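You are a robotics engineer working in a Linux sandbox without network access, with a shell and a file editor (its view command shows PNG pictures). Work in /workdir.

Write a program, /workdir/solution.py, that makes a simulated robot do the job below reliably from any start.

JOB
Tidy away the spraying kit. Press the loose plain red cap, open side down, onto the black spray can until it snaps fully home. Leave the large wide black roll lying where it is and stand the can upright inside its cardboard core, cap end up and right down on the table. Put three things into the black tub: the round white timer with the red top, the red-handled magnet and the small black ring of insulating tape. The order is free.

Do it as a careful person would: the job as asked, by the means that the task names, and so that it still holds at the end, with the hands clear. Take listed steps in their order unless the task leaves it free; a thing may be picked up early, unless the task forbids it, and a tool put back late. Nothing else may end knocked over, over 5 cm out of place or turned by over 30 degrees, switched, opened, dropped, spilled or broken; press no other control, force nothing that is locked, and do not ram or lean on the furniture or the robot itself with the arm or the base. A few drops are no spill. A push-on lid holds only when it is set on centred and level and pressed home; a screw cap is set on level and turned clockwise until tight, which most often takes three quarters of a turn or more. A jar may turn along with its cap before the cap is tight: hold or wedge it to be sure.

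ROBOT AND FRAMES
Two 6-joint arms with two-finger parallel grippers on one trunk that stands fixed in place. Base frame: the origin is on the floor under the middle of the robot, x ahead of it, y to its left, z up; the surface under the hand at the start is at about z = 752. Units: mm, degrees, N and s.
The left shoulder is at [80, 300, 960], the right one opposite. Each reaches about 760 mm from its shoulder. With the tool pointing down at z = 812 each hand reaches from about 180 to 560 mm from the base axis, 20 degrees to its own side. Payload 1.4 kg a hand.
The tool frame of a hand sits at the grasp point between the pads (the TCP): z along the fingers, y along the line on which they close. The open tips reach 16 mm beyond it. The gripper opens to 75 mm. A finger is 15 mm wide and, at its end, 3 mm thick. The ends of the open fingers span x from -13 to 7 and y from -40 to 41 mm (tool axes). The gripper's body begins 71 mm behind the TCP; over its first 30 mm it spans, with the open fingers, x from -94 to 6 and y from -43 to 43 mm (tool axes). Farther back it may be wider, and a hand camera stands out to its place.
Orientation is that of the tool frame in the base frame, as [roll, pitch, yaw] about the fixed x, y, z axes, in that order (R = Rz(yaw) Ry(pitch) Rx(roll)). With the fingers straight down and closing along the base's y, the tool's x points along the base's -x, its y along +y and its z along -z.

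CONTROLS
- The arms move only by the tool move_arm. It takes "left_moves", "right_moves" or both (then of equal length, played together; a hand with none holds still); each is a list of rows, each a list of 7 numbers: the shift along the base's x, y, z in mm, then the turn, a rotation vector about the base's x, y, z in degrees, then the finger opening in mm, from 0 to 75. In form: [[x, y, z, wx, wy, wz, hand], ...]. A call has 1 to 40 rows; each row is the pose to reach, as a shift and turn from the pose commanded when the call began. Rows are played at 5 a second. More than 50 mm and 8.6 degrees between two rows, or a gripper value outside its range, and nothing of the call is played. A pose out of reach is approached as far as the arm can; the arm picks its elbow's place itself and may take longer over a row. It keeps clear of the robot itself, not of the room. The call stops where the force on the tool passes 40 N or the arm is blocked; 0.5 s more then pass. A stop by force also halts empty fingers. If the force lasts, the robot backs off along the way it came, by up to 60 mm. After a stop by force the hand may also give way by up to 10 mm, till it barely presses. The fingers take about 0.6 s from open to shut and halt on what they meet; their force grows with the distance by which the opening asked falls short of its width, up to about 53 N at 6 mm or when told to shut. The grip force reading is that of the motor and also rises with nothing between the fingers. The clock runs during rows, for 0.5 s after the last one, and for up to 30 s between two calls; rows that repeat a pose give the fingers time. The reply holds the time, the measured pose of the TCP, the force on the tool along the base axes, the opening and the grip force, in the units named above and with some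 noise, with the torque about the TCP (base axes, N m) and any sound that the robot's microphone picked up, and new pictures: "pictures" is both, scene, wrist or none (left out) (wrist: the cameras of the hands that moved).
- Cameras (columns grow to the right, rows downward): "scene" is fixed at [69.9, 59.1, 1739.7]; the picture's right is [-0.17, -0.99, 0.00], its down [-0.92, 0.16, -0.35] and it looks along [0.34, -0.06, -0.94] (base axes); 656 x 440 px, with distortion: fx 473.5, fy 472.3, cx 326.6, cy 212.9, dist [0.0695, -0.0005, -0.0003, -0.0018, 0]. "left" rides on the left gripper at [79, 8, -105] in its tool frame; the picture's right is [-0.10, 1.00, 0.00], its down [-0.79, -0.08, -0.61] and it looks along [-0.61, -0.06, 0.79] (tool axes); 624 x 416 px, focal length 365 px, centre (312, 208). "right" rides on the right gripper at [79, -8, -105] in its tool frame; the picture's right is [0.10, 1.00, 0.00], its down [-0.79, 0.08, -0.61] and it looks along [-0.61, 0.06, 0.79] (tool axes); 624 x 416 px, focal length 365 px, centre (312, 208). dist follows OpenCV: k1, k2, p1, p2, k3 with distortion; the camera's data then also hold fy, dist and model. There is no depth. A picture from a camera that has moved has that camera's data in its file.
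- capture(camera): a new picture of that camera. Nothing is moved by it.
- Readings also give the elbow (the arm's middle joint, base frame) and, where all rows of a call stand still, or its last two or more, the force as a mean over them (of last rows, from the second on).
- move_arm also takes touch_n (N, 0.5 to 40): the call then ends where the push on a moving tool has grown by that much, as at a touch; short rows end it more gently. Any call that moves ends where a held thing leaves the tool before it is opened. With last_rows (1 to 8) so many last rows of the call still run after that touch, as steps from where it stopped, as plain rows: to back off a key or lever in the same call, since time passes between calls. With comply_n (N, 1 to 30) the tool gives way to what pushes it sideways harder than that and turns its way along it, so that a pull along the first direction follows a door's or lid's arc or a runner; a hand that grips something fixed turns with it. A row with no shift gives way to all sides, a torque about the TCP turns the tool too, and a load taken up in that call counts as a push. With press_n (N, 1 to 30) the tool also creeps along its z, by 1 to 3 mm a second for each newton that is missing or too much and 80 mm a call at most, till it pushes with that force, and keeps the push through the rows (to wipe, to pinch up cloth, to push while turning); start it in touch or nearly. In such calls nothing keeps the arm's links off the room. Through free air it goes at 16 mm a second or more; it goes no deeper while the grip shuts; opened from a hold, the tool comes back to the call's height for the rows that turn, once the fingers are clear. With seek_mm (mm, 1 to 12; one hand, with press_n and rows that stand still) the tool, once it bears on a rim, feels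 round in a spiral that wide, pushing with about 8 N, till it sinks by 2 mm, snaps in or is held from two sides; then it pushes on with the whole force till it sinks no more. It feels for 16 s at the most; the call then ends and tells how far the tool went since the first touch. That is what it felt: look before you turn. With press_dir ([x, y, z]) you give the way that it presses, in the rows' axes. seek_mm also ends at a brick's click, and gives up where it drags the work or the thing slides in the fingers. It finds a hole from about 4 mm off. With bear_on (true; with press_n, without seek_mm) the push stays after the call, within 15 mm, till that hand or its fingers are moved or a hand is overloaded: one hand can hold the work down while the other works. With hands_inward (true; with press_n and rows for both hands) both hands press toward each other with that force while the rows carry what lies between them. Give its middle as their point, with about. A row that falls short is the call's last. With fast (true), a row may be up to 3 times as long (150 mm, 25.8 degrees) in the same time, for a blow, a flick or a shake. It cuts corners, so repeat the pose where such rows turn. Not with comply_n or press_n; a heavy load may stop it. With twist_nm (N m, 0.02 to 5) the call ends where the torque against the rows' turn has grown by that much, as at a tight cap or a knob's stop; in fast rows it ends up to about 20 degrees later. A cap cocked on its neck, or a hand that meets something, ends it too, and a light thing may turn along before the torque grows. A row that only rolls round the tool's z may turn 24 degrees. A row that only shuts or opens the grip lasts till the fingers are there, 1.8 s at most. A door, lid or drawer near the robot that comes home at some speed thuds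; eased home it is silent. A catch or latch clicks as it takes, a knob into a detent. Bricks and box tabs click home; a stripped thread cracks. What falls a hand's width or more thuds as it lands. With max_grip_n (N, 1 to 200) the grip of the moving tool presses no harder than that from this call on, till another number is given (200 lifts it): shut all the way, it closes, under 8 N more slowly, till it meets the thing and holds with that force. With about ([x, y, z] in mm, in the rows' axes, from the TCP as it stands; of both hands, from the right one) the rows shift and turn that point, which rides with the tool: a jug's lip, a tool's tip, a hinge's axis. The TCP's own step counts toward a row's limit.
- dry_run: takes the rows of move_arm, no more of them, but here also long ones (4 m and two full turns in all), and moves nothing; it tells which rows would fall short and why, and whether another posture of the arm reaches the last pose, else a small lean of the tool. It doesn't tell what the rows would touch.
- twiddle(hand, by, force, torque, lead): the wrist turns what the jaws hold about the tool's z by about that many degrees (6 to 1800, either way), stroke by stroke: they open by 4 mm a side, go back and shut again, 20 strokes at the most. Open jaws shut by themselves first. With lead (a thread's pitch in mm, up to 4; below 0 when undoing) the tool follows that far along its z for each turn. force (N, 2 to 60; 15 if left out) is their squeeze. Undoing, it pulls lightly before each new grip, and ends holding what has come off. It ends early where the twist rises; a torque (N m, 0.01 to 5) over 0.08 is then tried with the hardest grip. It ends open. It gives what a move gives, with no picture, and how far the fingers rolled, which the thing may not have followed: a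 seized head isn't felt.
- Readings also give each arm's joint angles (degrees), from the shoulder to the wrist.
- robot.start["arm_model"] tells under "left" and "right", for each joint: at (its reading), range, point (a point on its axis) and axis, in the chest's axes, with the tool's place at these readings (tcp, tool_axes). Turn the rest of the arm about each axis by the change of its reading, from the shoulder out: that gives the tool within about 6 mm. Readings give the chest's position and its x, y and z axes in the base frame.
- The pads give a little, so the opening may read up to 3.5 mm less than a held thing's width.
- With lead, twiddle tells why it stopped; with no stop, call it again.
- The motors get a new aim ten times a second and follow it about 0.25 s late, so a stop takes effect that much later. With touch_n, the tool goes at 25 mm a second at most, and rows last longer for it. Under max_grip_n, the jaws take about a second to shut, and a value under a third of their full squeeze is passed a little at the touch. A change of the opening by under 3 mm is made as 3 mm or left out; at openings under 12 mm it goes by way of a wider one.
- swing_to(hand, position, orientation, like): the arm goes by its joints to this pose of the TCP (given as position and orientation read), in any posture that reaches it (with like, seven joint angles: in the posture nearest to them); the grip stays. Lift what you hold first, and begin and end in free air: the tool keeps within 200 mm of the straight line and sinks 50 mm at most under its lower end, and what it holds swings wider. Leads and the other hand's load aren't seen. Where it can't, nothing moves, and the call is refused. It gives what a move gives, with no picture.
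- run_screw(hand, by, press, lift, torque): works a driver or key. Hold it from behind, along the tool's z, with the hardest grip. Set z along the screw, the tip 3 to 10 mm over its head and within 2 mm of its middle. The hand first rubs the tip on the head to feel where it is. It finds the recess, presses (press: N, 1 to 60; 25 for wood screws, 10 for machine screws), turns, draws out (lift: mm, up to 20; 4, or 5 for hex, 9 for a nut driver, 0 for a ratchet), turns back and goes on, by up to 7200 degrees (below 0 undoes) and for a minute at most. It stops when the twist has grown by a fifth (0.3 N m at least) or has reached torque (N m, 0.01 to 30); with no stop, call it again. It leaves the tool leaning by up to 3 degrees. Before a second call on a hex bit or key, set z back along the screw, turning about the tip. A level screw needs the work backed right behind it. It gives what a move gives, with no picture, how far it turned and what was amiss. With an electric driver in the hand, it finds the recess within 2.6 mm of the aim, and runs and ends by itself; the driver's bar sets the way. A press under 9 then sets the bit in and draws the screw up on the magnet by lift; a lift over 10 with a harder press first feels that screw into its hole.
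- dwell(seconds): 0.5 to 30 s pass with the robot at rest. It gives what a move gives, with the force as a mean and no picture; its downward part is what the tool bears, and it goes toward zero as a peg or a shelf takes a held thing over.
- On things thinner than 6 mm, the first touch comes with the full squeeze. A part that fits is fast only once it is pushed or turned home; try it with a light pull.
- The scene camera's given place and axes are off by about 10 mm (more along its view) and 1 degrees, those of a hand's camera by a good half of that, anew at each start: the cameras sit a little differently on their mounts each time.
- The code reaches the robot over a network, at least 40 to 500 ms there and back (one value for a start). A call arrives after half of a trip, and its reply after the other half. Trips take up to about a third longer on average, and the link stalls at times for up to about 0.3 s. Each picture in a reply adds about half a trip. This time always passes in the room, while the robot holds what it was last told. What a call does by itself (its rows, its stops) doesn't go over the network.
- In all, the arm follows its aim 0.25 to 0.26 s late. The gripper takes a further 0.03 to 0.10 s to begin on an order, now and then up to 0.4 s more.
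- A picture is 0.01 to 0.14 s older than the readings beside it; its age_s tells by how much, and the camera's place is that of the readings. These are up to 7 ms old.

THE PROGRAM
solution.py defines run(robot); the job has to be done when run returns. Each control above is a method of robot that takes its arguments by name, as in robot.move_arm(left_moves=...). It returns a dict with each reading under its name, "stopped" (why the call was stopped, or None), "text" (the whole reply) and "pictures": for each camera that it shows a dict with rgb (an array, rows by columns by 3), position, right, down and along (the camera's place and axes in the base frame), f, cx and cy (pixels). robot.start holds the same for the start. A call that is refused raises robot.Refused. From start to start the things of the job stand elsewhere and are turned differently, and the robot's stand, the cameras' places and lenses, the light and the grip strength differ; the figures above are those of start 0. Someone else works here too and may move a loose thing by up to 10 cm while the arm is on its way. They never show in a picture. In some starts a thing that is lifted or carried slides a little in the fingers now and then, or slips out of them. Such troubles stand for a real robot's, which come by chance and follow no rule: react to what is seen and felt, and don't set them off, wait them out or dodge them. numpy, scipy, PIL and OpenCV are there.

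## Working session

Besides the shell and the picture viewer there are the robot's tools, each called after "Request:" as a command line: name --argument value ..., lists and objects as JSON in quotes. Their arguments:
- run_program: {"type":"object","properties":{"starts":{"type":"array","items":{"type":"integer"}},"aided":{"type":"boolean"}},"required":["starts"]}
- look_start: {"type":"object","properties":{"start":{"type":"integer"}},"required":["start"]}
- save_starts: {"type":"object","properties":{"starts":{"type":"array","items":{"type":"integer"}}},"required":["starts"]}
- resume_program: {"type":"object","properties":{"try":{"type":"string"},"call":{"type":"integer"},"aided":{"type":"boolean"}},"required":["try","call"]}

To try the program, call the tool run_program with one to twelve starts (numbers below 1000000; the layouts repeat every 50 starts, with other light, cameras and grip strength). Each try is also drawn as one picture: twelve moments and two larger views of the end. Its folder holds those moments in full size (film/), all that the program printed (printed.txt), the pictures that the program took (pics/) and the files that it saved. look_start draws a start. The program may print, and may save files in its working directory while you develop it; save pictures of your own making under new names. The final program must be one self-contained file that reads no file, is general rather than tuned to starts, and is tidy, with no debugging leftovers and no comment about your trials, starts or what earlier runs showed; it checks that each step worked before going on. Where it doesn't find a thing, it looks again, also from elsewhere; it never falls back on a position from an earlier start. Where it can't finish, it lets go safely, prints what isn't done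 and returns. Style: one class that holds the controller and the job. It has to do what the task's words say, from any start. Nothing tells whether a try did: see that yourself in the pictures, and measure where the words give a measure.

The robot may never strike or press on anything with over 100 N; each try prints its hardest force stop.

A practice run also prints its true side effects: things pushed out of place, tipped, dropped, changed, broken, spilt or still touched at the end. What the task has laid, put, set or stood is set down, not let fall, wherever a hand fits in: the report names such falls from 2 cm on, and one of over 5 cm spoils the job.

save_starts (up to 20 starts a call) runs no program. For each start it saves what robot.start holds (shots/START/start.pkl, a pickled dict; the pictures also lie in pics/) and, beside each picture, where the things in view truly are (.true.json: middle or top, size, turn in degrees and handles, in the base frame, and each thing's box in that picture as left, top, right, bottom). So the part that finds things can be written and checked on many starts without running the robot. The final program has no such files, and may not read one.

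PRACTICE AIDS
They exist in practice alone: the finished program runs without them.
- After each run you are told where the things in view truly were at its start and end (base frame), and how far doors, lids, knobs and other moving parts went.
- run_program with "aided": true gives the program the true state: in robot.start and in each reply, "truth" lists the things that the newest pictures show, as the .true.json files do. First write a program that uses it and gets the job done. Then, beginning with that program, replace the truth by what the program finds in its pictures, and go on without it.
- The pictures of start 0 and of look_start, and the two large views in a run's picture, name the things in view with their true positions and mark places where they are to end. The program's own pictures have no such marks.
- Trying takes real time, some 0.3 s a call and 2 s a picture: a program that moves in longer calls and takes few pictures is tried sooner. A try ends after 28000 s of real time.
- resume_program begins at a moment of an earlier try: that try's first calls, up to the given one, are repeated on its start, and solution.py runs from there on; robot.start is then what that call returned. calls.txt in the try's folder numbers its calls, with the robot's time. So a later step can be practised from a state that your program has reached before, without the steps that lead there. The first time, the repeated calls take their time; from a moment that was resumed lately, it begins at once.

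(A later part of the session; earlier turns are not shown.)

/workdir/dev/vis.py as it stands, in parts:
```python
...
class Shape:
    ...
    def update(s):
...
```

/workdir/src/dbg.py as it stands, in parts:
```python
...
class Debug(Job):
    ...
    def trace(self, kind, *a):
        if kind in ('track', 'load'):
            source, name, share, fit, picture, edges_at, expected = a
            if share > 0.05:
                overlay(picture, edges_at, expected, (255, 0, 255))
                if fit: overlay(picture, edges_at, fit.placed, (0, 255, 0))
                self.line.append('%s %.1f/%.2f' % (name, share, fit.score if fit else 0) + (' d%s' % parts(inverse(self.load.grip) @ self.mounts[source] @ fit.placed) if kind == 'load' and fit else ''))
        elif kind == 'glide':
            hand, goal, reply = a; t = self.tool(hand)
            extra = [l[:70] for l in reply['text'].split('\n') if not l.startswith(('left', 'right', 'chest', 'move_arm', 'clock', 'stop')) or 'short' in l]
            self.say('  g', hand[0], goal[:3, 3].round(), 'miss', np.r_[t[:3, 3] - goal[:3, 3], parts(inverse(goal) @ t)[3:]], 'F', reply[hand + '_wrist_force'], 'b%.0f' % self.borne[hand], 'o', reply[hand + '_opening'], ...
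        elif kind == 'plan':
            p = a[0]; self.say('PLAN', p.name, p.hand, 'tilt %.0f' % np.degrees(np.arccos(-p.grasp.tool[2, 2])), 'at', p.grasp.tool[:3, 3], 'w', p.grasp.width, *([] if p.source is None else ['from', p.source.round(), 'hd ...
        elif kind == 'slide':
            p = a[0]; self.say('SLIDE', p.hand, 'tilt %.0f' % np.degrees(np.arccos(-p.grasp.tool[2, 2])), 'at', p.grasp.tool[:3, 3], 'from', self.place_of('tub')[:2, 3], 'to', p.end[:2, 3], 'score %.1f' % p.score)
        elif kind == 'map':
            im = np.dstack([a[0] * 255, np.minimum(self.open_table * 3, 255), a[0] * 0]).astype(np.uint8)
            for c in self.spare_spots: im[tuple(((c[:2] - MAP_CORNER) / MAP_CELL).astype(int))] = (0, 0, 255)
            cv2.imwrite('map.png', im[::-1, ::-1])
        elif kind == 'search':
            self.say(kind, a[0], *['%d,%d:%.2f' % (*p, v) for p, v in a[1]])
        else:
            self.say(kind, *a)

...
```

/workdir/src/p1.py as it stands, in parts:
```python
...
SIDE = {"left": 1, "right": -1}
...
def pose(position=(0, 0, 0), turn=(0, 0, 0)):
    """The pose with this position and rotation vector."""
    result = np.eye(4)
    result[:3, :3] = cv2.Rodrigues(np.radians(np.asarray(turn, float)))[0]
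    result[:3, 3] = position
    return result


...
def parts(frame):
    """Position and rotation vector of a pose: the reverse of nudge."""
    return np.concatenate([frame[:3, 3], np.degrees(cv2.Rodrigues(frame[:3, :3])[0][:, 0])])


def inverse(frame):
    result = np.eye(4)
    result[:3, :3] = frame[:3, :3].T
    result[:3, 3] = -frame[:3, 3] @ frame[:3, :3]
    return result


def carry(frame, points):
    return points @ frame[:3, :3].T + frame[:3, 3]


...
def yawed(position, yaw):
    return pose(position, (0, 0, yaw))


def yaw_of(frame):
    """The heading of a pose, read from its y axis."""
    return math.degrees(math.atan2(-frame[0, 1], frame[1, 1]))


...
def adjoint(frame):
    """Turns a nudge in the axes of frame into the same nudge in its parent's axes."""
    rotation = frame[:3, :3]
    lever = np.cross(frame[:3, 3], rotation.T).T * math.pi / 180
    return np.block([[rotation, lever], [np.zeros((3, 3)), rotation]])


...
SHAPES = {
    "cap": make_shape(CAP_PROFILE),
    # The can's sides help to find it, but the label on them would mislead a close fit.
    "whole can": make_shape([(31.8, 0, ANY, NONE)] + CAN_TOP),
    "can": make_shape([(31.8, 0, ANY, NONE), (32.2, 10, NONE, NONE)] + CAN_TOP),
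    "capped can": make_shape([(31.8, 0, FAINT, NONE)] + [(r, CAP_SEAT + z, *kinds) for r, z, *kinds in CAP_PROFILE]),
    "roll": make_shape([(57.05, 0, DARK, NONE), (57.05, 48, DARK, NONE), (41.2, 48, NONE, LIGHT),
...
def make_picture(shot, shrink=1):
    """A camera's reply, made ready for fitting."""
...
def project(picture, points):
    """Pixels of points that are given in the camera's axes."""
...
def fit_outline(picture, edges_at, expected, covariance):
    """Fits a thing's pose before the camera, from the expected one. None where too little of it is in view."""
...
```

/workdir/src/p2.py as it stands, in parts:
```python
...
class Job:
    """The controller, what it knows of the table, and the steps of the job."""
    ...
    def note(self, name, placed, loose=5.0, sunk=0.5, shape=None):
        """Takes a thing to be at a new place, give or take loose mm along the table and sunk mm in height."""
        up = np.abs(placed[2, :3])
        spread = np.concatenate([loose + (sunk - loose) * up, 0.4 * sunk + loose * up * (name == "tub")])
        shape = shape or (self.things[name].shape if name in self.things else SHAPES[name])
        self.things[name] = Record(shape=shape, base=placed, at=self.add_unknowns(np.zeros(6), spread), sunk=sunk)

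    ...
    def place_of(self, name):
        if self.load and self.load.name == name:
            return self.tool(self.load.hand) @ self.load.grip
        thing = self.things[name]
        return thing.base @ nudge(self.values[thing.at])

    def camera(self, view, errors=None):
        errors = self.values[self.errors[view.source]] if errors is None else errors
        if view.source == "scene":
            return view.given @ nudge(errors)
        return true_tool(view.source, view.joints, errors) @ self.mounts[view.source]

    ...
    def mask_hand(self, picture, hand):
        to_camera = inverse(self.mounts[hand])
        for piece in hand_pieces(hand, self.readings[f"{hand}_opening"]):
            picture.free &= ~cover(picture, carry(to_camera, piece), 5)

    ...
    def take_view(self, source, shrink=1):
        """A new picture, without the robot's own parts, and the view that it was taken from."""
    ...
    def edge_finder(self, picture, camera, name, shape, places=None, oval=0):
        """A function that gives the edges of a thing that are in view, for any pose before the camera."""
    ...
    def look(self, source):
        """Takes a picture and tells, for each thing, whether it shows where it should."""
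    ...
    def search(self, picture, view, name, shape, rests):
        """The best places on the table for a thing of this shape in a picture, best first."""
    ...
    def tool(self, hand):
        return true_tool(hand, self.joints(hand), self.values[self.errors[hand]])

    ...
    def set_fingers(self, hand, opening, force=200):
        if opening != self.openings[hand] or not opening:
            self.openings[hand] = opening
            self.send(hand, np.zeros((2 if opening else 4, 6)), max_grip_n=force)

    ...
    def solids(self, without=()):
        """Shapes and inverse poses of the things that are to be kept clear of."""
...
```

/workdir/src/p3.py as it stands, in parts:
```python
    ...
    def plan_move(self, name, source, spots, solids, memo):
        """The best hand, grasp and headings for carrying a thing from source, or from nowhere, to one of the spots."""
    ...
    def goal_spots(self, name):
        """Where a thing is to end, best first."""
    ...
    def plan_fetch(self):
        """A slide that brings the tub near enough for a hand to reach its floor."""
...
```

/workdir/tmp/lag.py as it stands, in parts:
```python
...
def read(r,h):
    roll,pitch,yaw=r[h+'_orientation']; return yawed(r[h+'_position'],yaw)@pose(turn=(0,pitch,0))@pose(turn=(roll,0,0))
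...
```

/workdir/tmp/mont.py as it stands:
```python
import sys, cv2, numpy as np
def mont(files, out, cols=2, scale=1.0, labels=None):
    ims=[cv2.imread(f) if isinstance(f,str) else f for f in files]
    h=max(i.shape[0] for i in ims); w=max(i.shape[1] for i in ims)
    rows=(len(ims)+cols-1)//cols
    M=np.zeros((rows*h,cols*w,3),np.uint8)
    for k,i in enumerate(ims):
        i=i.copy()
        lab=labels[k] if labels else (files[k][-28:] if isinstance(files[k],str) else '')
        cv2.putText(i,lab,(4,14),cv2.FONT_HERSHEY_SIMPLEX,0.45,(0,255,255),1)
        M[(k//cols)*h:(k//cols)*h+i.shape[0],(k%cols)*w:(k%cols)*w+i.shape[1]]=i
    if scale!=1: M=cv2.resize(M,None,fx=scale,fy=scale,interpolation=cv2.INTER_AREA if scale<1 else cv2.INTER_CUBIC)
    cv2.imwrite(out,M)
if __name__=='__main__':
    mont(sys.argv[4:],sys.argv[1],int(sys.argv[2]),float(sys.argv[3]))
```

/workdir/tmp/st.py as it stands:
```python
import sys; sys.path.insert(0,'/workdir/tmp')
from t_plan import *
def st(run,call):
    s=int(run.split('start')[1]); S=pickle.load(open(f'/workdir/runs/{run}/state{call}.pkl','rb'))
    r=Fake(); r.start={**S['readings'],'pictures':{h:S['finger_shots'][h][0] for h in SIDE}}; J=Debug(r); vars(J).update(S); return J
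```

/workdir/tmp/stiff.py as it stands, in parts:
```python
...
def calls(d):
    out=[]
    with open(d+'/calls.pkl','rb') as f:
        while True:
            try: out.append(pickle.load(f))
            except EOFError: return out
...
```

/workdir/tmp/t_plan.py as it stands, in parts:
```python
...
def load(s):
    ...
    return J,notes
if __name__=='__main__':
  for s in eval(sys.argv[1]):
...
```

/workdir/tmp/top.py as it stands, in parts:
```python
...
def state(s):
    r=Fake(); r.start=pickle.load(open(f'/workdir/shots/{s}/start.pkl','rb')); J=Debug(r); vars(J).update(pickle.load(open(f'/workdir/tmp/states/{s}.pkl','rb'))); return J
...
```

```bash
cd /workdir && R=runs/014_start18; python tmp/mont.py tmp/m.png 3 0.75 $R/v45_right.jpg $R/v46_right.jpg $R/v47_right.jpg $R/v48_right.jpg $R/v52_right.jpg $R/v57_right.jpg; grep -h "can [01]\.[0-9]/[0-9.]* d\[" runs/01[34]_*/log.txt | grep -o "can [01].[0-9]/[0-9.]* d\[[^]]*\]" | awk 'NR%3==1' | head -30 | paste - -
```

```text
can 0.4/0.46 d[ 0.5  0.1 -0.3 -0.1  0.2 -0. ]	can 0.4/0.55 d[ 0.4 -0.2  0.  -0.1 -0.1 -0. ]
can 0.4/0.66 d[ 0.4 -0.2 -0.1 -0.1  0.1  0. ]	can 0.5/0.58 d[ 0.3 -0.2 -0.2 -0.   0.  -0. ]
can 0.5/0.61 d[-0.6  0.2  0.6  0.   0.   0. ]	can 0.5/0.49 d[-0.1 -0.1  0.3 -0.  -0.1 -0. ]
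can 0.4/0.62 d[-0.1  0.1  0.   0.  -0.1 -0. ]	can 0.5/0.47 d[ 0.1 -0.2 -0.3 -0.   0.1  0. ]
can 0.4/0.61 d[ 0.4  0.3 -0.1 -0.   0.1 -0. ]	can 0.4/0.72 d[-0.  -0.1 -0.1 -0.   0.1  0. ]
can 0.5/0.61 d[ 0.2 -0.2 -0.2 -0.1 -0.  -0. ]	can 0.5/0.64 d[-0.2 -0.2  0.5 -0.   0.  -0. ]
can 0.5/0.67 d[-0.   0.8  0.3  0.   0.   0. ]	can 0.4/0.69 d[-0.8 -0.7 -0.5  0.1 -0.2  0. ]
can 0.6/0.71 d[-0.1  0.3  0.2 -0.  -0.4  0. ]	can 0.4/0.72 d[ 0.5 -0.6 -0.2 -0.1  0.1  0. ]
can 0.6/0.47 d[ 1.6 -2.2 -5.4  0.1  0.1  0. ]	can 0.6/0.20 d[-1.3  0.5  3.7  0.  -0.1 -0. ]
can 0.6/0.55 d[ 0.5 -0.1 -0.2  0.   0.2  0. ]	can 0.4/0.59 d[ 0.2 -0.4 -0.2 -0.   0.1 -0. ]
can 0.4/0.61 d[-0.1  0.3 -0.1  0.1  0.1 -0. ]	can 0.4/0.60 d[-0.1  0.8  0.1  0.1  0.1 -0. ]
can 0.4/0.48 d[ 0.2 -0.5 -0.2  0.1  0.1  0. ]	can 0.4/0.45 d[ 1.   0.5  0.3 -0.   0.1 -0. ]
can 0.5/0.75 d[-0.4  0.5 -0.2 -0.1 -0.  -0. ]	
```

View /workdir/tmp/m.png

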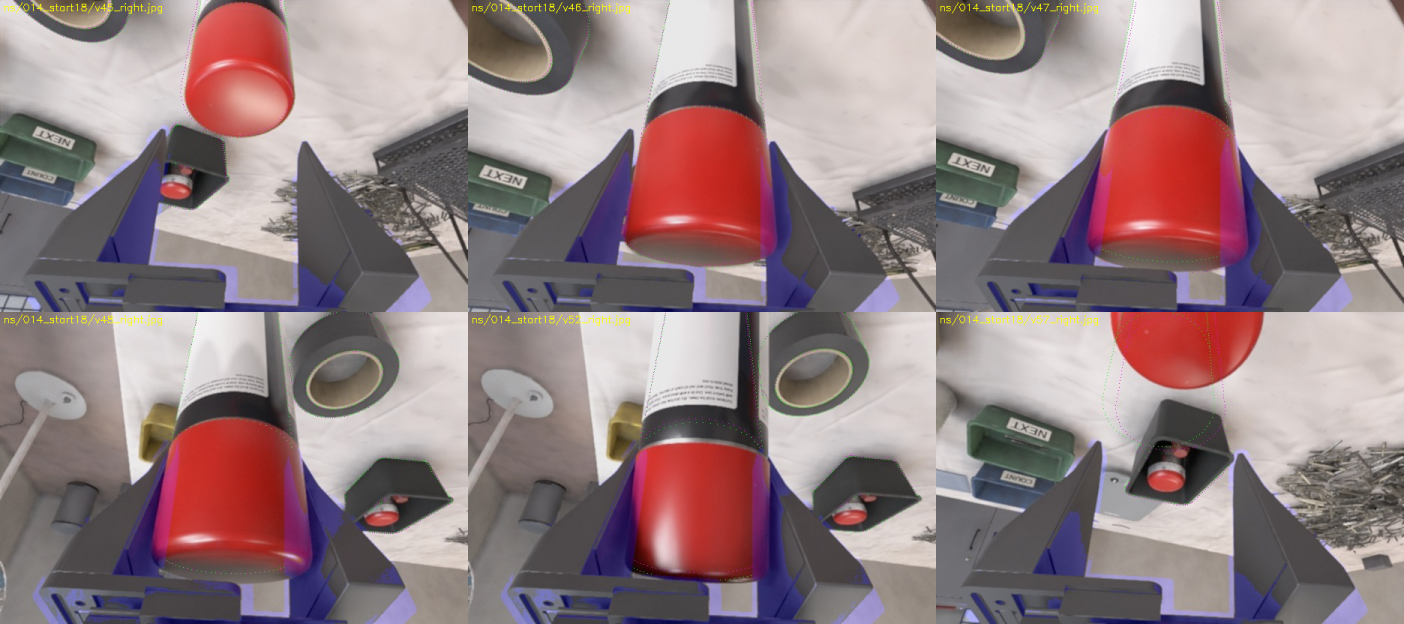

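```bash
cd /workdir && ls runs/014_start18/pics | grep png | tail -4; grep -c capture runs/014_start18/calls.txt; grep capture runs/014_start18/calls.txt | tail -2; cat > tmp/replay.py <<'EOF'
"""Replays recorded replies (by order) under the current code, from a survey state."""
import sys,glob,json,re; sys.path.insert(0,'/workdir/tmp')
from st import *
from PIL import Image
class End(Exception): pass
def calls_of(run):
    f=open(f'/workdir/runs/{run}/calls.pkl','rb'); out=[]
    while True:
        try: out.append(pickle.load(f))
        except EOFError: return out
def states_of(run): return sorted(int(re.findall(r'state(\d+)',f)[0]) for f in glob.glob(f'/workdir/runs/{run}/state*.pkl'))
def captures(run):
    """(call number, camera, shot loader, readings before)"""
    files=[f for f in sorted(glob.glob(f'/workdir/runs/{run}/pics/*.png')) if '/000_' not in f]; out=[]; rd={}
    for n,name,kw,r,_ in calls_of(run):
        if name=='capture':
            f=files[len(out)]; assert kw['camera'] in f
            out.append((n,kw['camera'],(lambda f=f:{**json.load(open(f[:-4]+'.json')),'rgb':np.array(Image.open(f).convert('RGB'))}),dict(rd)))
        else: rd.update(r)
    return out
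def at_capture(J,cap):
    n,cam,shot,rd=cap; J.readings.update(rd); J.robot.start={'pictures':{cam:shot()}}; return cam
EOF
cat > tmp/t_lean.py <<'EOF'
import sys; sys.path.insert(0,'/workdir/tmp')
from replay import *
for run in sorted(glob.glob('/workdir/runs/01[34]_start*')):
    run=os.path.basename(run); L=open(f'/workdir/runs/{run}/log.txt').read().split('\n'); C=captures(run); S=states_of(run)
    looks=[(int(l.split()[2]),l) for l in L if ' LOOK ' in l and re.search(r'(left|right) can \S+ d\[',l)]
    if not looks: continue
    k0=looks[0][0]; J=st(run,max(s for s in S if s<C[k0-3][0])); J.trace=lambda *a:None; J.finger_shots={h:[0]*4 for h in SIDE}; out=[]
    for k in range(1,k0):
        if C[k-1][0]>max(s for s in S if s<C[k0-3][0]):
            cam=at_capture(J,C[k-1])
            if k>=k0-2: J.note('can',J.place_of('can'),loose=3)
            Job.look(J,cam)
    hand=cam; tool=J.tool(hand); rd=[c for c in calls_of(run) if C[k0-2][0]<c[0]<C[k0-1][0] and 'max_grip_n' in c[2]][0]; J.readings.update(rd[3]); tool=J.tool(hand)
    grip=inverse(tool)@yawed(J.place_of('can')[:3,3],yaw_of(tool)); y=grip[1,3]; grip[1,3]=0; del J.things['can']; sh=SHAPES['capped can']
    off=inverse(grip)[:3,3]; to_grip=adjoint(inverse(grip))
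    for k,l in looks[:5]:
        at_capture(J,C[k-1]); pic,view=J.take_view(hand); e=J.edge_finder(pic,J.camera(view),'can',sh); m=J.mounts[hand]
        still=fit_outline(pic,e,inverse(m)@grip,np.diag((0.7,0.7,1.5,0.15,0.15,0.5))**2)
        fits=[fit_outline(pic,e,inverse(m)@pose(turn=(0,t,0))@grip,to_grip@np.diag((1.5,.5,1.5,.15,3,.5))**2@to_grip.T) for t in range(-20,21,5)]
        b=max(filter(None,fits),key=lambda f:f.score); d=parts(inverse(grip)@m@b.placed)
        out.append('%.2f>%.2f t%.1f f%.0f'%(still.score,b.score,d[4],d[0]))
    print(run[:3],run[9:],'tilt %.0f'%np.degrees(np.arccos(-tool[2,2])),'x%.1f y%.1f z%.0f'%(off[0],y,off[2]),' | '.join(out),flush=True)
EOF
OPENBLAS_NUM_THREADS=1 python tmp/t_lean.py
```

```text
313_right.png
314_scene.png
324_right.png
326_scene.png
66
290 469.1 s capture
292 472.3 s capture
013 1 tilt 60 x-5.7 y-0.0 z147 0.46>0.55 t0.8 f-1 | 0.55>0.57 t1.5 f-2
013 10 tilt 60 x4.9 y3.8 z144 0.48>0.62 t-5.2 f19 | 0.46>0.66 t-4.4 f11
013 12 tilt 55 x-6.7 y0.9 z146 0.60>0.65 t-0.1 f2 | 0.59>0.61 t1.4 f-3 | 0.65>0.73 t0.4 f0
013 13 tilt 40 x-2.0 y0.9 z152 0.57>0.61 t1.1 f-1 | 0.59>0.59 t0.3 f0 | 0.58>0.64 t1.3 f-1
013 14 tilt 20 x4.2 y1.2 z154 0.78>0.77 t0.0 f-0 | 0.69>0.69 t-0.1 f0 | 0.63>0.63 t-0.0 f-0
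013 3 tilt 20 x3.4 y-0.1 z152 0.52>0.63 t9.2 f-24 | 0.49>0.66 t7.9 f-19 | 0.49>0.66 t4.0 f-10
013 4 tilt 51 x-2.2 y1.0 z149 0.64>0.72 t-0.5 f1 | 0.58>0.68 t-0.6 f1 | 0.73>0.72 t0.8 f-3
013 5 tilt 20 x2.8 y0.4 z154 0.73>0.73 t0.0 f0 | 0.46>0.64 t6.5 f-15 | 0.47>0.64 t7.3 f-16
013 6 tilt 55 x-3.2 y0.4 z147 0.68>0.71 t-0.0 f1 | 0.57>0.60 t0.9 f-1 | 0.59>0.64 t1.1 f-1
013 7 tilt 50 x-5.6 y0.2 z149 0.70>0.75 t0.6 f-1 | 0.63>0.70 t0.9 f-1 | 0.70>0.77 t-2.0 f8
013 8 tilt 25 x1.7 y-0.9 z153 0.69>0.69 t-0.1 f-1 | 0.58>0.67 t6.5 f-15 | 0.59>0.69 t7.1 f-18
013 9 tilt 65 x-7.9 y-1.0 z147 0.38>0.39 t0.4 f-1 | 0.44>0.52 t1.1 f-2
014 0 tilt 30 x-0.5 y-0.9 z153 0.64>0.74 t5.6 f-11 | 0.55>0.73 t5.1 f-10 | 0.59>0.78 t5.3 f-10Traceback (most recent call last):
  File "/workdir/tmp/t_lean.py", line 20, in <module>
    b=max(filter(None,fits),key=lambda f:f.score); d=parts(inverse(grip)@m@b.placed)
ValueError: max() iterable argument is empty
```

```bash
cd /workdir && python - <<'EOF'
s=open('/workdir/tmp/t_lean.py').read()
s=s.replace("for run in sorted(glob.glob('/workdir/runs/01[34]_start*')):","D=[]\nfor run in sorted(glob.glob('/workdir/runs/01[34]_start*')):")
s=s.replace("    hand=cam; tool=J.tool(hand);","    hand=cam; D.append((run,'pre',C[k0-2][2](),75,hand,J.mounts[hand],inverse(J.tool(hand))@yawed(J.place_of('can')[:3,3],yaw_of(J.tool(hand)))))\n    tool=J.tool(hand);")
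i=s.index("    for k,l in looks[:5]")
s=s[:i]+'''    for k,l in looks[:4]: D.append((run,k,C[k-1][2](),65,hand,J.mounts[hand],grip))
pickle.dump(D,open('/workdir/tmp/cans.pkl','wb'))
'''
open('/workdir/tmp/t_lean.py','w').write(s)
EOF
OPENBLAS_NUM_THREADS=1 python tmp/t_lean.py; cat > tmp/t_lean2.py <<'EOF'
import sys; sys.path.insert(0,'/workdir/tmp')
from replay import *
D=pickle.load(open('/workdir/tmp/cans.pkl','rb')); J=st('014_start0',3); J.things={}
def prep(d):
    run,k,shot,op,hand,m,grip=d; pic=make_picture(shot); J.mounts[hand]=m; J.readings[hand+'_opening']=op; J.mask_hand(pic,hand); return pic
if __name__=='__main__':
  ims=[]
  for run,i in (('014_start0',0),('014_start0',1),('013_start3',1),('014_start18',0),('014_start18',1),('013_start8',2)):
    d=[d for d in D if d[0]==run][i]; pic=prep(d); m,grip=d[5:]; sh=SHAPES['capped can']; e=J.edge_finder(pic,pose((500,0,1200)),'can',sh)
    f=fit_outline(pic,e,inverse(m)@grip,np.diag((0.7,0.7,1.5,0.15,0.15,0.5))**2); z=1.15
    im=cv2.resize(d[2]['rgb'][:390,130:510,::-1].copy(),None,fx=z,fy=z,interpolation=cv2.INTER_CUBIC)
    for p in project(pic,carry(f.placed,e(f.placed).points)): cv2.circle(im,tuple(np.round((p+.5-(130,0))*z-.5).astype(int)),1,(0,255,0),-1)
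    cv2.putText(im,'%s %s %.2f'%(run,d[1],f.score),(3,14),0,.5,(255,0,0)); ims.append(im)
  cv2.imwrite('/workdir/tmp/m.png',np.vstack([np.hstack(ims[:3]),np.hstack(ims[3:])]))
EOF
OPENBLAS_NUM_THREADS=1 python tmp/t_lean2.py
```

```text
(no output)
```

View /workdir/tmp/m.png

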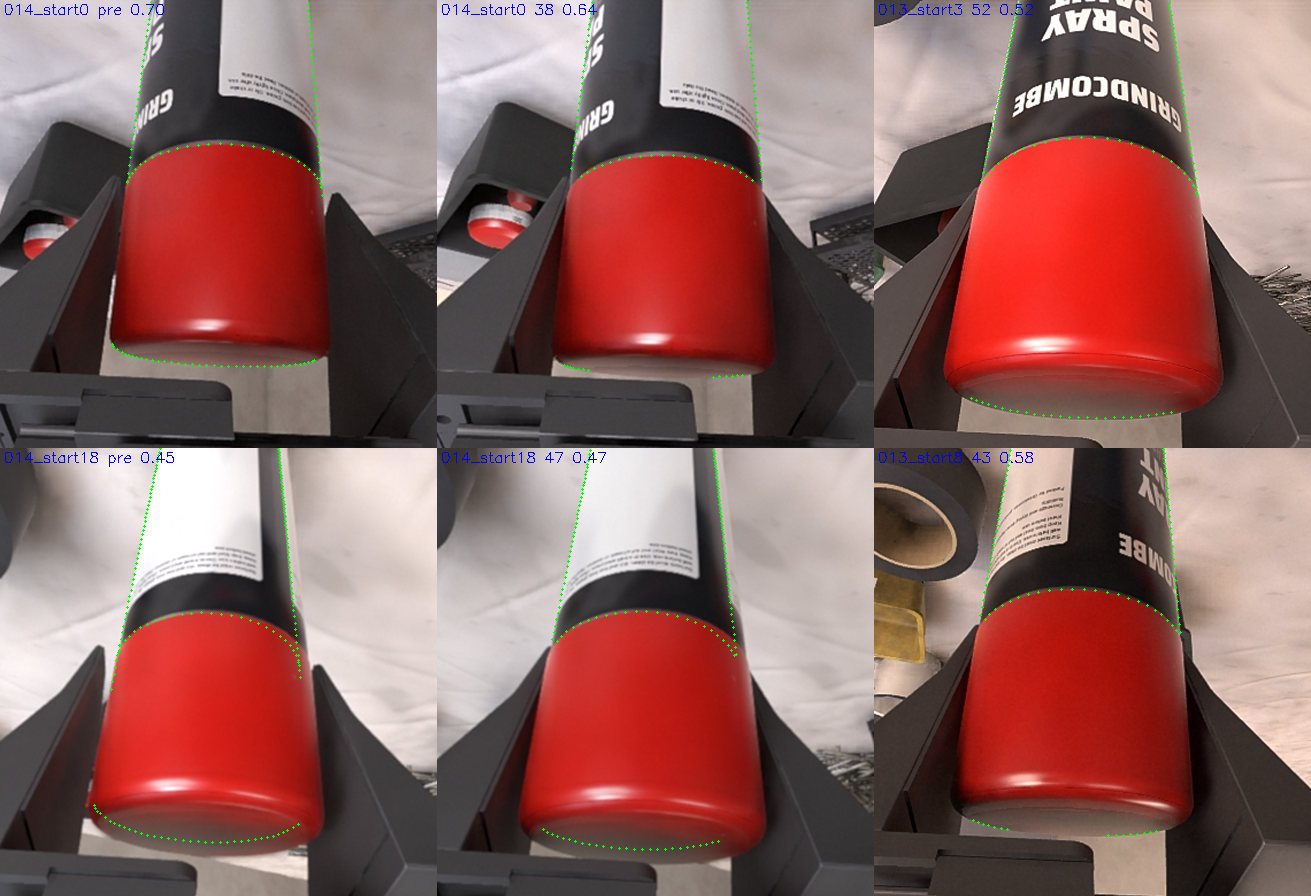

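```bash
cd /workdir && awk '/PLAN tape/{p=1} /PLAN timer/{if(p)exit} p' runs/014_start21/log.txt | grep -v "fingers . 75 -> 75" | sed 's/ b0 o/ o/; s/miss //' | cut -c1-175 | awk '/TROUBLE|PLAN|LOOK [0-9]* (left|right)|SURVEY|search|fingers/{print; next} / g /{ split($0,a,"["); split(a[2],b,"]"); n=split(b[1],c," "); if (c[n]+0<850 && $0 !~ /o 38/) print}' | head -80
```

```text
137.7 PLAN tape left tilt 40 at [ -4.8 -23.5  21.1] w 14 from [361. 270. 750.] hd 78 gap 17 -> tub [32. -8.  3.] hd -10 gap 7 score 0.1
161.6   g l [383. 261. 807.] [-0.8 -1.6  1.   0.1  0.2  0.4] F [0.5, 1.2, 1.0] o 74.9 
161.6 LOOK 19 left tape 1.0/0.11 MISSED tape
161.6 TROUBLE the tape is no longer where it was
162.9   g l [382. 259. 816.] [-2.   1.4 -3.2 -0.5 -0.1  0.1] F [1.5, 0.4, -4.5] o 74.9 
164.1   g l [382. 259. 830.] [ 0.   0.3  0.5 -0.1 -0.1  0. ] F [0.8, 0.1, -2.8] o 74.9 
169.9   fingers l 75 -> 74.9 grip 0.1
169.9   fingers r 75 -> 74.9 grip 0.0
169.9 search tape 370,170:0.76 740,810:0.36 775,640:0.31 540,725:0.29
169.9   fingers l 75 -> 74.9 grip 0.1
169.9   fingers r 75 -> 74.9 grip 0.0
169.9 SURVEY {'tub': [621, 42, 750], 'roll': [719, -167, 750], 'timer': [570, 239, 750], 'can': [353, -71, 750], 'tape': [373, 173, 750]} real 449 cpu 62 s, call 81
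169.9 PLAN tape left tilt 40 at [ -4.8 -23.5  21.1] w 14 from [373. 173. 750.] hd 2 gap 17 -> tub [32. -8.  3.] hd -10 gap 7 score 0.0
196.3   g l [368. 149. 807.] [ 2.1 -1.4  1.4  0.2 -0.2 -0.2] F [-0.3, 0.2, 2.3] o 74.9 
196.3 LOOK 21 left roll 0.8/0.53; timer 0.4/0.90; tape 1.0/0.89; tub 0.8/0.75  MOVED tub [ 1.1 -2.  -0.1] MOVED tape [-2.1 -2.4  0.2]
198.2   fingers l 38 -> 38.0 grip 0.0
202.6 LOOK 22 left roll 0.7/0.81; timer 0.1/0.00; tape 0.9/0.79; tub 0.7/0.68 
206.1   fingers l 0 -> 16.5 grip 13.0
207.5   g l [367. 148. 803.] [-0.3  0.  -0.6 -0.2  0.2  0.2] F [0.3, 1.3, -3.1] o 16.2 
207.5 LOOK 23 left tape 0.8/0.75 d[ 0.1 -1.1  0.2  0.1  0.1 -0.1]; roll 0.8/0.57; timer 0.9/0.85; tub 0.7/0.75 
210.1   g l [366. 148. 817.] [-0.4 -0.4  0.7  0.1 -0.1  0. ] F [-0.2, 0.3, -5.6] o 16.2 
212.1 LOOK 24 left tape 0.8/0.80 d[ 1.3  0.3 -0.4  0.3 -3.7 -0.1]; roll 0.5/0.54; timer 1.0/0.90; tub 1.0/0.59 
216.0 LOOK 25 left tape 0.8/0.69 d[ 1.6  0.2 -0.4 -0.1 -4.   0.1]; roll 0.5/0.61; tub 0.3/0.77  MOVED tub [ 3.6  0.9 -0.1] MOVED roll [10.1 -5.   0.3]
218.1 TROUBLE the tape met something on its way down
223.0   fingers r 75 -> 74.9 grip 0.1
223.0   fingers r 75 -> 74.9 grip 0.1
223.0 SURVEY {'tub': [625, 39, 750], 'roll': [725, -168, 750], 'timer': [570, 240, 750], 'can': [354, -71, 750], 'tape': [255, 322, 1040]} real 641 cpu 88 s, call 100
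223.0 PLAN tape left tilt 40 at [ -4.8 -23.5  21.1] w 14 -> None [395. 255. 750.] hd -8 gap 17 score 12.5
227.2   g l [388. 233. 804.] [-3.4  0.8 -2.9  0.3  0.8 -0.2] F [-2.6, 2.2, 1.4] o 14.9 
227.2 LOOK 27 left tape 0.8/0.80 d[ 0.8  0.2 -0.1  0.2 -2.8 -0. ]; roll 0.4/0.44; timer 0.2/0.00; tub 0.6/0.40 
229.2   g l [388. 233. 785.] [ 2.8 -1.1  1.9 -0.1 -0.9  0.2] F [-3.2, 1.2, 0.8] o 14.9 
230.2   g l [388. 233. 783.] [ 0.4  0.2  0.6 -0.1  0.3 -0.3] F [-1.9, 0.0, 2.5] o 14.9 
231.2   g l [388. 233. 773.] [ 0.8 -0.4  1.9  0.1 -0.2  0.1] F [0.5, -1.1, 1.9] o 14.9 
232.2   fingers l 24 -> 23.8 grip 0.0
233.2   g l [390. 232. 782.] [-2.8  0.3 -2.3 -0.1  0.7  0.1] F [-0.2, -0.2, -2.2] o 23.8 
234.2   g l [390. 232. 796.] [ 2.3  0.2  1.  -0.1 -0.2 -0.1] F [0.3, -0.4, -2.8] o 23.8 
235.2   g l [390. 232. 804.] [ 0.3 -0.5  0.7  0.  -0.3  0.1] F [-0.4, 0.8, -2.9] o 23.8 
235.2 LOOK 28 left roll 0.4/0.45; timer 0.3/0.89; tape 1.0/0.89; tub 0.6/0.78 
236.8   g l [390. 231. 820.] [-0.9  0.7 -0.7 -0.   0.2 -0.1] F [-3.6, 0.3, -2.1] o 23.8 
241.0   fingers l 75 -> 74.6 grip 0.1
241.0   fingers r 75 -> 74.9 grip 0.0
241.0   fingers l 75 -> 74.6 grip 0.1
241.0   fingers r 75 -> 74.9 grip 0.0
241.0 SURVEY {'tub': [623, 38, 750], 'roll': [722, -167, 750], 'timer': [570, 240, 750], 'can': [354, -72, 750], 'tape': [397, 255, 750]} real 691 cpu 91 s, call 114
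241.0 PLAN tape left tilt 40 at [ -4.8 -23.5  21.1] w 14 from [397. 255. 750.] hd -8 gap 18 -> tub [32. -8.  3.] hd -10 gap 7 score -0.9
261.2   g l [389. 233. 807.] [-0.7  0.8 -0.8 -0.1  0.4 -0. ] F [-0.2, 1.6, 4.0] o 74.6 
261.2 LOOK 30 left roll 0.4/0.45; timer 1.0/0.87; tape 1.0/0.89; tub 0.8/0.75 
263.2   fingers l 38 -> 38.6 grip 0.0
266.6 LOOK 31 left roll 0.5/0.68; timer 0.5/0.84; tape 0.9/0.81; tub 0.4/0.74 
270.5   fingers l 0 -> 15.8 grip 13.7
271.9   g l [388. 233. 804.] [-0.7 -0.2 -0.5  0.2  0.3  0. ] F [-0.7, -0.7, -4.1] o 15.8 
271.9 LOOK 32 left tape 0.8/0.74 d[ 0.2 -0.9 -0.1  0.1  0.1 -0.1]; roll 0.4/0.53; timer 0.4/0.80; tub 0.7/0.79 
275.9 TROUBLE the tape has slipped from the fingers
277.1   fingers l 14.0 -> 13.9 grip 0.1
284.8   fingers l 75 -> 74.9 grip 0.2
284.8   fingers r 75 -> 74.9 grip 0.1
284.8 search tape 480,195:0.82 745,810:0.36 770,640:0.32 625,380:0.28
284.8   fingers l 75 -> 74.9 grip 0.2
284.8   fingers r 75 -> 74.9 grip 0.1
284.8 SURVEY {'tub': [622, 37, 750], 'roll': [721, -167, 750], 'timer': [570, 239, 750], 'can': [354, -72, 750], 'tape': [482, 195, 750]} real 817 cpu 111 s, call 132
284.8 PLAN tape left tilt 40 at [ -4.8 -23.5  21.1] w 14 from [482. 195. 750.] hd -26 gap 17 -> tub [32. -8.  3.] hd -10 gap 7 score -0.8
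308.8   g l [467. 176. 807.] [-0.  -0.5 -1.9 -0.1  0.6 -0.2] F [-5.5, 0.9, -0.6] o 74.9 
308.8 LOOK 34 left roll 0.1/0.00; timer 0.7/0.87; tape 1.0/0.90; tub 0.8/0.65  MOVED tape [-2.4 -1.5 -0.1]
310.6   fingers l 38 -> 38.0 grip 0.0
315.0 LOOK 35 left roll 0.3/0.48; timer 1.0/0.81; tape 0.9/0.80; tub 0.6/0.77 
318.9   fingers l 0 -> 15.8 grip 10.4
320.3   g l [466. 175. 804.] [-0.4  0.4 -1.5  0.1  0.6 -0. ] F [-0.9, 0.2, -2.2] o 15.8 
320.3 LOOK 36 left tape 0.8/0.76 d[ 0.9 -0.7  0.   0.5 -0.1 -0.3]; roll 0.2/0.00; timer 1.0/0.87; tub 0.4/0.79 
322.4   g l [466. 176. 817.] [-0.8  0.2 -0.1 -0.  -0.1  0. ] F [1.3, -0.1, -3.5] o 15.8 
324.7 LOOK 37 left tape 0.8/0.81 d[ 2.   0.4 -0.3  0.7 -5.5 -0.5]; roll 0.5/0.57; timer 1.0/0.90; tub 1.0/0.58  MOVED tub [1.4 2.3 0.1] MOVED tape [ 2.1 -0.1 -0.4]
328.6 LOOK 38 left tape 0.8/0.68 d[ 0.6  0.  -0.3 -0.1 -2.   0.1]; roll 0.6/0.62; tub 0.4/0.71  MOVED tub [ 2.5  0.4 -0.1] MOVED roll [ 8.3 -4.3  0.4]
338.3 TROUBLE the tape met something on its way down
343.2   fingers r 75 -> 74.9 grip 0.1
343.2   fingers r 75 -> 74.9 grip 0.1
343.2 SURVEY {'tub': [625, 39, 750], 'roll': [725, -168, 750], 'timer': [570, 239, 750], 'can': [354, -73, 750], 'tape': [255, 324, 1035]} real 978 cpu 136 s, call 157
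343.2 PLAN tape left tilt 40 at [ -4.8 -23.5  21.1] w 14 -> None [395. 240. 750.] hd -10 gap 17 score 12.5
347.5   g l [386. 218. 805.] [-2.9 -0.6 -1.4 -0.2  0.4  0.2] F [-0.7, 0.7, 1.2] o 14.5 
347.5 LOOK 40 left tape 0.8/0.83 d[ 0.2  0.2 -0.1 -0.  -0.2  0. ]; roll 0.4/0.47; timer 0.3/0.85; tub 0.5/0.78 
349.7   g l [386. 218. 788.] [ 1.7  0.3  2.3 -0.2  0.  -0. ] F [0.8, -2.5, 1.2] o 14.5 
350.9   g l [386. 218. 774.] [ 1.5  0.1  1.4  0.1 -0.6 -0.1] F [0.2, -1.4, 2.7] o 14.5 
```

```bash
cd /workdir && cat > tmp/t17.py <<'EOF'
import sys; sys.path.insert(0,'/workdir/tmp')
from replay import *
J=st('014_start17',121); J.trace=lambda *a:None
print('tub',J.place_of('tub')[:2,3],yaw_of(J.place_of('tub')),{n:t.base[:3,3] for n,t in J.stowed.items()})
for name in ('tape','timer'):
    spots=J.goal_spots(name); print(name,[(s.offset[:2].tolist(),round(s.cost)) for s in spots][:8])
    for up in (0,6,12,20,30):
        S=[Record(**{**vars(s),'position':s.position+(0,0,up),'lift':s.lift-up}) for s in spots]
        p=J.plan_move(name,None,S,J.solids([name]),{})
        print(' up',up,p and (p.hand,round(np.degrees(np.arccos(-p.grasp.tool[2,2]))),p.grasp.width,p.spot.offset,round(p.leave.gap,1),round(p.score,1)))
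p=J.plan_fetch(); print(p and (p.hand,p.end[:2,3],p.score,p.blockers))
EOF
OPENBLAS_NUM_THREADS=1 python tmp/t17.py
```

```text
tub [615.2  53.3] -0.19317181161988167 {'magnet': array([-38.2,  -1. ,   3. ])}
tape [([24.0, 0.0], 0), ([32.0, 0.0], 1), ([24.0, -8.0], 4), ([24.0, 8.0], 4), ([32.0, -8.0], 4), ([32.0, 8.0], 4), ([16.0, 8.0], 8), ([16.0, -8.0], 8)]
 up 0 None
 up 6 ('left', 45, 14, array([24.,  0.,  3.]), np.float64(4.2), np.float64(-1.3))
 up 12 ('left', 50, 14, array([24.,  0.,  3.]), np.float64(3.8), np.float64(1.7))
 up 20 ('left', 50, 14, array([24.,  0.,  3.]), np.float64(8.2), np.float64(6.1))
 up 30 ('left', 50, 14, array([24.,  0.,  3.]), np.float64(10.5), np.float64(8.4))
timer [([24.0, 0.0], 7), ([32.0, 0.0], 7), ([24.0, -8.0], 10), ([24.0, 8.0], 10), ([32.0, -8.0], 10), ([32.0, 8.0], 10), ([16.0, 8.0], 14), ([16.0, -8.0], 14)]
 up 0 None
 up 6 ('left', 50, 62, array([24.,  0.,  3.]), np.float64(3.0), np.float64(-11.0))
 up 12 ('left', 55, 62, array([24.,  0.,  3.]), np.float64(3.5), np.float64(-7.5))
 up 20 ('left', 55, 62, array([24.,  0.,  3.]), np.float64(8.4), np.float64(-2.6))
 up 30 ('left', 55, 62, array([24.,  0.,  3.]), np.float64(14.2), np.float64(3.2))
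('left', array([585.5,  66.5]), np.float64(4.200231367621368), [])
```

```bash
cd /workdir && awk '($1+0>=212 && $1+0<=219) || ($1+0>=272 && $1+0<=278) || ($1+0>=328 && $1+0<=339)' runs/014_start21/log.txt | sed 's/ b0 o/ o/; s/miss //' | cut -c1-175; awk '$1+0>=380 && $1+0<=440' runs/014_start21/log.txt | grep "LOOK.*d\[\|PLAN" | cut -c1-150;  R=runs/014_start21; python tmp/mont.py tmp/m.png 2 0.9 $R/v23_left.jpg $R/v24_left.jpg $R/v25_left.jpg $R/v38_left.jpg
```

```text
212.1   g l [460. 205. 900.] [-0.1 -0.1  0.5  0.1  0.2 -0.1] F [-4.6, 1.3, -0.9] o 15.8 
212.1 LOOK 24 left tape 0.8/0.80 d[ 1.3  0.3 -0.4  0.3 -3.7 -0.1]; roll 0.5/0.54; timer 1.0/0.90; tub 1.0/0.59 
216.0   g l [627.  47. 871.] [ 1.9 -0.1  0.6  0.2 -0.5 -0.1] F [-14.0, 7.6, -0.7] o 15.2 
216.0 LOOK 25 left tape 0.8/0.69 d[ 1.6  0.2 -0.4 -0.1 -4.   0.1]; roll 0.5/0.61; tub 0.3/0.77  MOVED tub [ 3.6  0.9 -0.1] MOVED roll [10.1 -5.   0.3]
218.1   g l [632.  47. 867.] [-16.7   8.2  -8.6  -0.1   0.8   0.2] F [-4.6, 2.0, -0.9] o 15.2 
218.1 TROUBLE the tape met something on its way down
275.9   g l [461. 205. 902.] [ 1.1  0.4  1.6  0.1 -0.8 -0.2] F [0.9, 0.0, 0.1] o 0.0 stopped in row 7 (left hand): the held thing left the tool; 
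275.9 TROUBLE the tape has slipped from the fingers
277.1   fingers l 14.0 -> 13.9 grip 0.1
328.6   g l [628.  47. 873.] [-6.5  3.1 -2.7 -0.1 -0.3  0.1] F [-6.0, 4.5, -1.3] o 14.5 
328.6 LOOK 38 left tape 0.8/0.68 d[ 0.6  0.  -0.3 -0.1 -2.   0.1]; roll 0.6/0.62; tub 0.4/0.71  MOVED tub [ 2.5  0.4 -0.1] MOVED roll [ 8.3 -4.3  0.4]
330.7   g l [631.  47. 873.] [-15.1   9.   -4.2  -0.    0.3  -0.1] F [-9.8, 3.6, -1.5] o 14.5 
331.9   g l [631.  47. 873.] [-16.2   6.2  -4.1   0.    0.2  -0.1] F [9.6, -4.3, -0.3] o 14.5 
333.1   g l [631.  47. 873.] [-17.2   7.5  -8.3   0.1   0.1  -0.2] F [12.8, -7.7, 0.0] o 14.5 
334.5   g l [631.  47. 873.] [-13.4   8.1   7.1  -0.   -1.   -0.1] F [-2.1, 0.7, -1.6] o 14.5 
335.7   g l [631.  47. 873.] [-16.5   7.1 -11.1  -0.1   0.4   0.1] F [-1.1, 0.5, 0.7] o 14.5 
337.1   g l [631.  47. 873.] [-13.8   7.1   7.5   0.4  -0.7   0. ] F [-1.9, 1.7, -0.5] o 14.5 
338.3   g l [631.  47. 877.] [-17.7   7.1 -16.7  -0.2   0.9   0.3] F [-4.5, 2.8, 0.1] o 14.5 
338.3 TROUBLE the tape met something on its way down
390.1 LOOK 45 left tape 0.8/0.74 d[-2.5 -1.2 -0.3 -0.2  0.2  0.1]; roll 0.4/0.53; timer 0.5/0.83; tub 0.6/0.76  MOVED tape [-2.7 -0.8 -0.3]
393.7 LOOK 46 left tape 0.8/0.77 d[ 0.1  0.   0.   0.  -0.  -0. ]; roll 0.5/0.58; timer 1.0/0.90; tub 1.0/0.58 
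398.2 LOOK 47 left tape 0.8/0.69 d[ 1.8  0.2 -0.8 -0.4 -4.2  0.1]; roll 0.5/0.63; tub 0.3/0.77  MOVED tub [-2.5 -0.7 -0.3] MOVED tape [ 2.2  0.3 -0.9]
```

View /workdir/tmp/m.png

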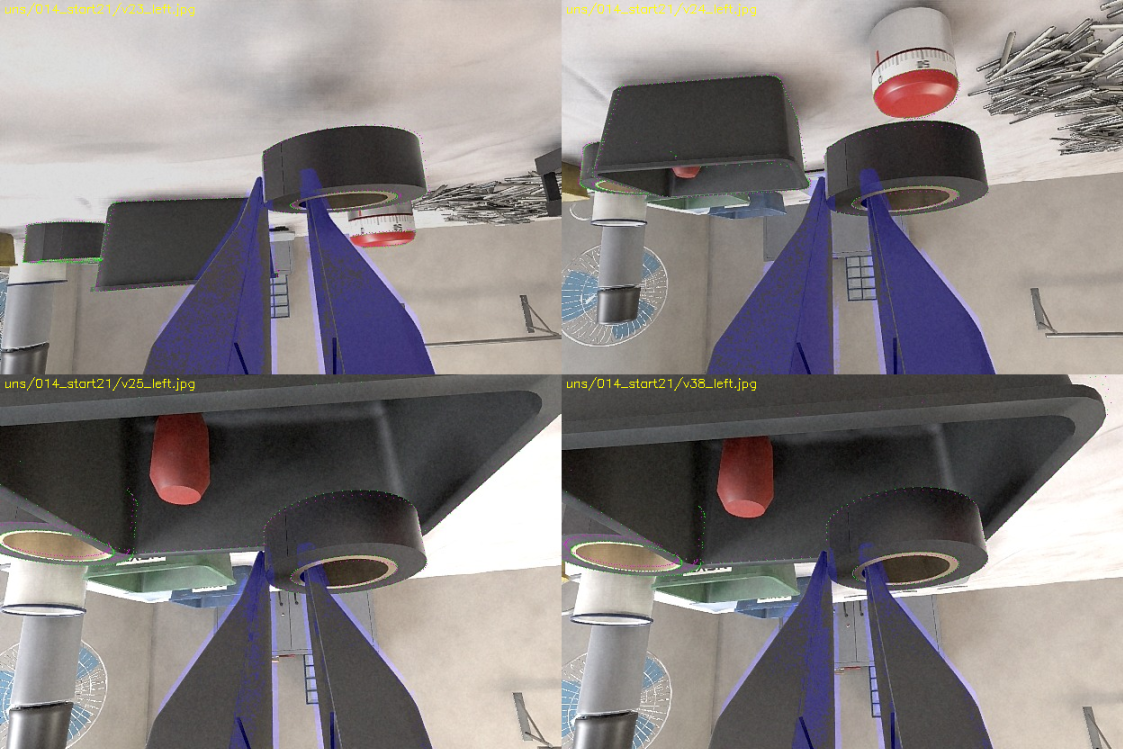

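```bash
cd /workdir && cat > tmp/creep.py <<'EOF'
import re,glob,sys,numpy as np
name=sys.argv[1]; rows=[]
for f in sorted(glob.glob('/workdir/runs/%s_start*/log.txt'%sys.argv[2])):
    cur=None
    for l in open(f):
        if ' PLAN ' in l:
            m=re.search(r'PLAN (\w+) (\w)\w+ tilt (\d+) at \[([^]]*)\] w (\d+) from',l)
            cur=dict(run=f.split('/')[-2],tilt=int(m[3]),at=m[4].split(),hand=m[2],o=[],d=[],end='',g=0,held=False) if m and m[1]==name else None
            if cur: rows.append(cur)
        elif cur:
            m=re.search(r'fingers . 0 -> ([\d.]+) grip ([\d.]+)',l)
            if m and not cur['o']: cur['o'].append(float(m[1])); cur['g']=float(m[2]); cur['held']=True
            elif 'fingers' in l and not m: cur['held']=False
            m=re.search(r' o ([\d.]+)',l)
            if m and cur['held']: cur['o'].append(float(m[1]))
            m=re.search(name+r' (\S+) d\[([^]]*)\]',l)
            if m: cur['d'].append([float(x) for x in m[2].split()])
            if 'TROUBLE' in l: cur['end']=l.split('TROUBLE')[1].strip()[:30]; cur=None
for r in sorted(rows,key=lambda r:r['tilt']):
    if r['o']: print(r['run'],r['hand'],r['tilt'],r['at'][1],'grip %.0f'%r['g'],'o %.1f>%.1f'%(r['o'][0],r['o'][-1]),np.sum(r['d'],0).round(0),r['end'])
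EOF
python tmp/creep.py tape '01[1-4]'
```

```text
012_start4 l 20 23.5 grip 14 o 15.6>15.6 [-2.  1.  0. -0.  0.  0.] 
012_start1 l 25 -23.5 grip 14 o 15.4>15.4 [ 1. -0. -0.  1.  0. -0.] 
012_start5 r 25 -23.5 grip 10 o 15.7>15.7 [-1. -1.  0.  0.  1.  0.] 
013_start1 l 25 -23.5 grip 13 o 15.2>15.2 [ 1. -0. -1.  0. -0. -0.] 
013_start14 l 25 -23.5 grip 14 o 14.2>14.1 [-9.  3.  0.  0.  0.  1.] 
013_start5 r 25 -23.5 grip 9 o 15.7>15.5 [-2. -1.  0.  0.  0. -0.] 
013_start9 l 25 -23.5 grip 15 o 15.0>14.7 [-0. -1. -0.  0.  0. -0.] 
014_start19 l 25 -23.5 grip 10 o 15.7>15.7 [-0. -1. -1.  0.  0.  0.] 
014_start2 r 25 -23.5 grip 10 o 15.4>15.4 [ 1. -1. -0.  0. -0. -0.] 
014_start20 l 25 23.5 grip 15 o 14.8>14.8 [ 1.  1.  0. -1.  0.  0.] 
011_start11 l 30 -23.5 grip 14 o 14.8>0.7 0.0 the tape has slipped from the 
011_start11 l 30 23.5 grip 15 o 15.5>15.1 [-2.  0. -1. -0.  0.  0.] 
012_start4 l 30 -23.5 grip 14 o 15.6>15.6 [-0. -1. -1.  0. -0. -0.] 
013_start13 l 30 23.5 grip 15 o 15.0>14.5 [ 1.  1. -1.  0. -3. -0.] 
013_start6 l 30 23.5 grip 15 o 15.4>15.4 [ 2.  1. -0.  0. -0.  0.] 
013_start7 l 30 -23.5 grip 14 o 14.9>14.9 [ 0. -0.  0. -0. -0.  0.] 
014_start18 l 30 -23.5 grip 13 o 15.4>15.4 [-0. -1. -2. -0. -0.  0.] 
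014_start5 r 30 -23.5 grip 10 o 15.7>15.6 [-2. -1.  0.  0.  0.  0.] 
011_start0 r 35 23.5 grip 14 o 15.6>15.3 [ 3.  1.  0. -1. -0.  1.] 
012_start0 r 35 23.5 grip 11 o 16.5>16.5 [ 1.  1. -0.  0. -0.  0.] 
013_start10 l 35 -23.5 grip 11 o 15.8>15.8 [-1. -1. -0.  0.  0. -0.] 
013_start3 r 35 -23.5 grip 15 o 15.3>15.1 [-0. -1.  0.  0.  0. -0.] 
013_start4 l 35 23.5 grip 9 o 16.0>15.6 [-1.  1. -0. -0. -0.  0.] 
013_start8 r 35 -23.5 grip 9 o 16.0>16.0 [-2. -2.  0.  0.  0. -0.] 
014_start0 r 35 23.5 grip 10 o 16.5>16.5 [-0.  1.  0. -0. -0.  0.] 
014_start11 l 35 23.5 grip 10 o 15.5>15.1 [ 2.  1. -1.  0. -2.  0.] 
014_start16 l 35 23.5 grip 14 o 15.0>14.7 [ 3.  1. -1. -0. -0.  0.] 
014_start22 l 35 23.5 grip 11 o 15.7>15.7 [0. 1. 0. 0. 0. 0.] 
013_start12 l 40 -23.5 grip 11 o 15.9>15.9 [ 2. -1. -0. -0. -0. -0.] 
014_start15 r 40 23.5 grip 16 o 15.4>15.4 [ 2.  1. -0. -0.  0.  0.] 
014_start21 l 40 -23.5 grip 13 o 16.5>15.2 [ 3. -1. -1.  0. -8. -0.] the tape met something on its 
014_start21 l 40 -23.5 grip 14 o 15.8>0.0 [ 0. -1. -0.  0.  0. -0.] the tape has slipped from the 
014_start21 l 40 -23.5 grip 10 o 15.8>14.5 [ 4. -0. -1.  1. -8. -1.] the tape met something on its 
014_start21 l 40 -23.5 grip 11 o 15.8>15.2 [-1. -1. -1. -1. -4.  0.] 
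```

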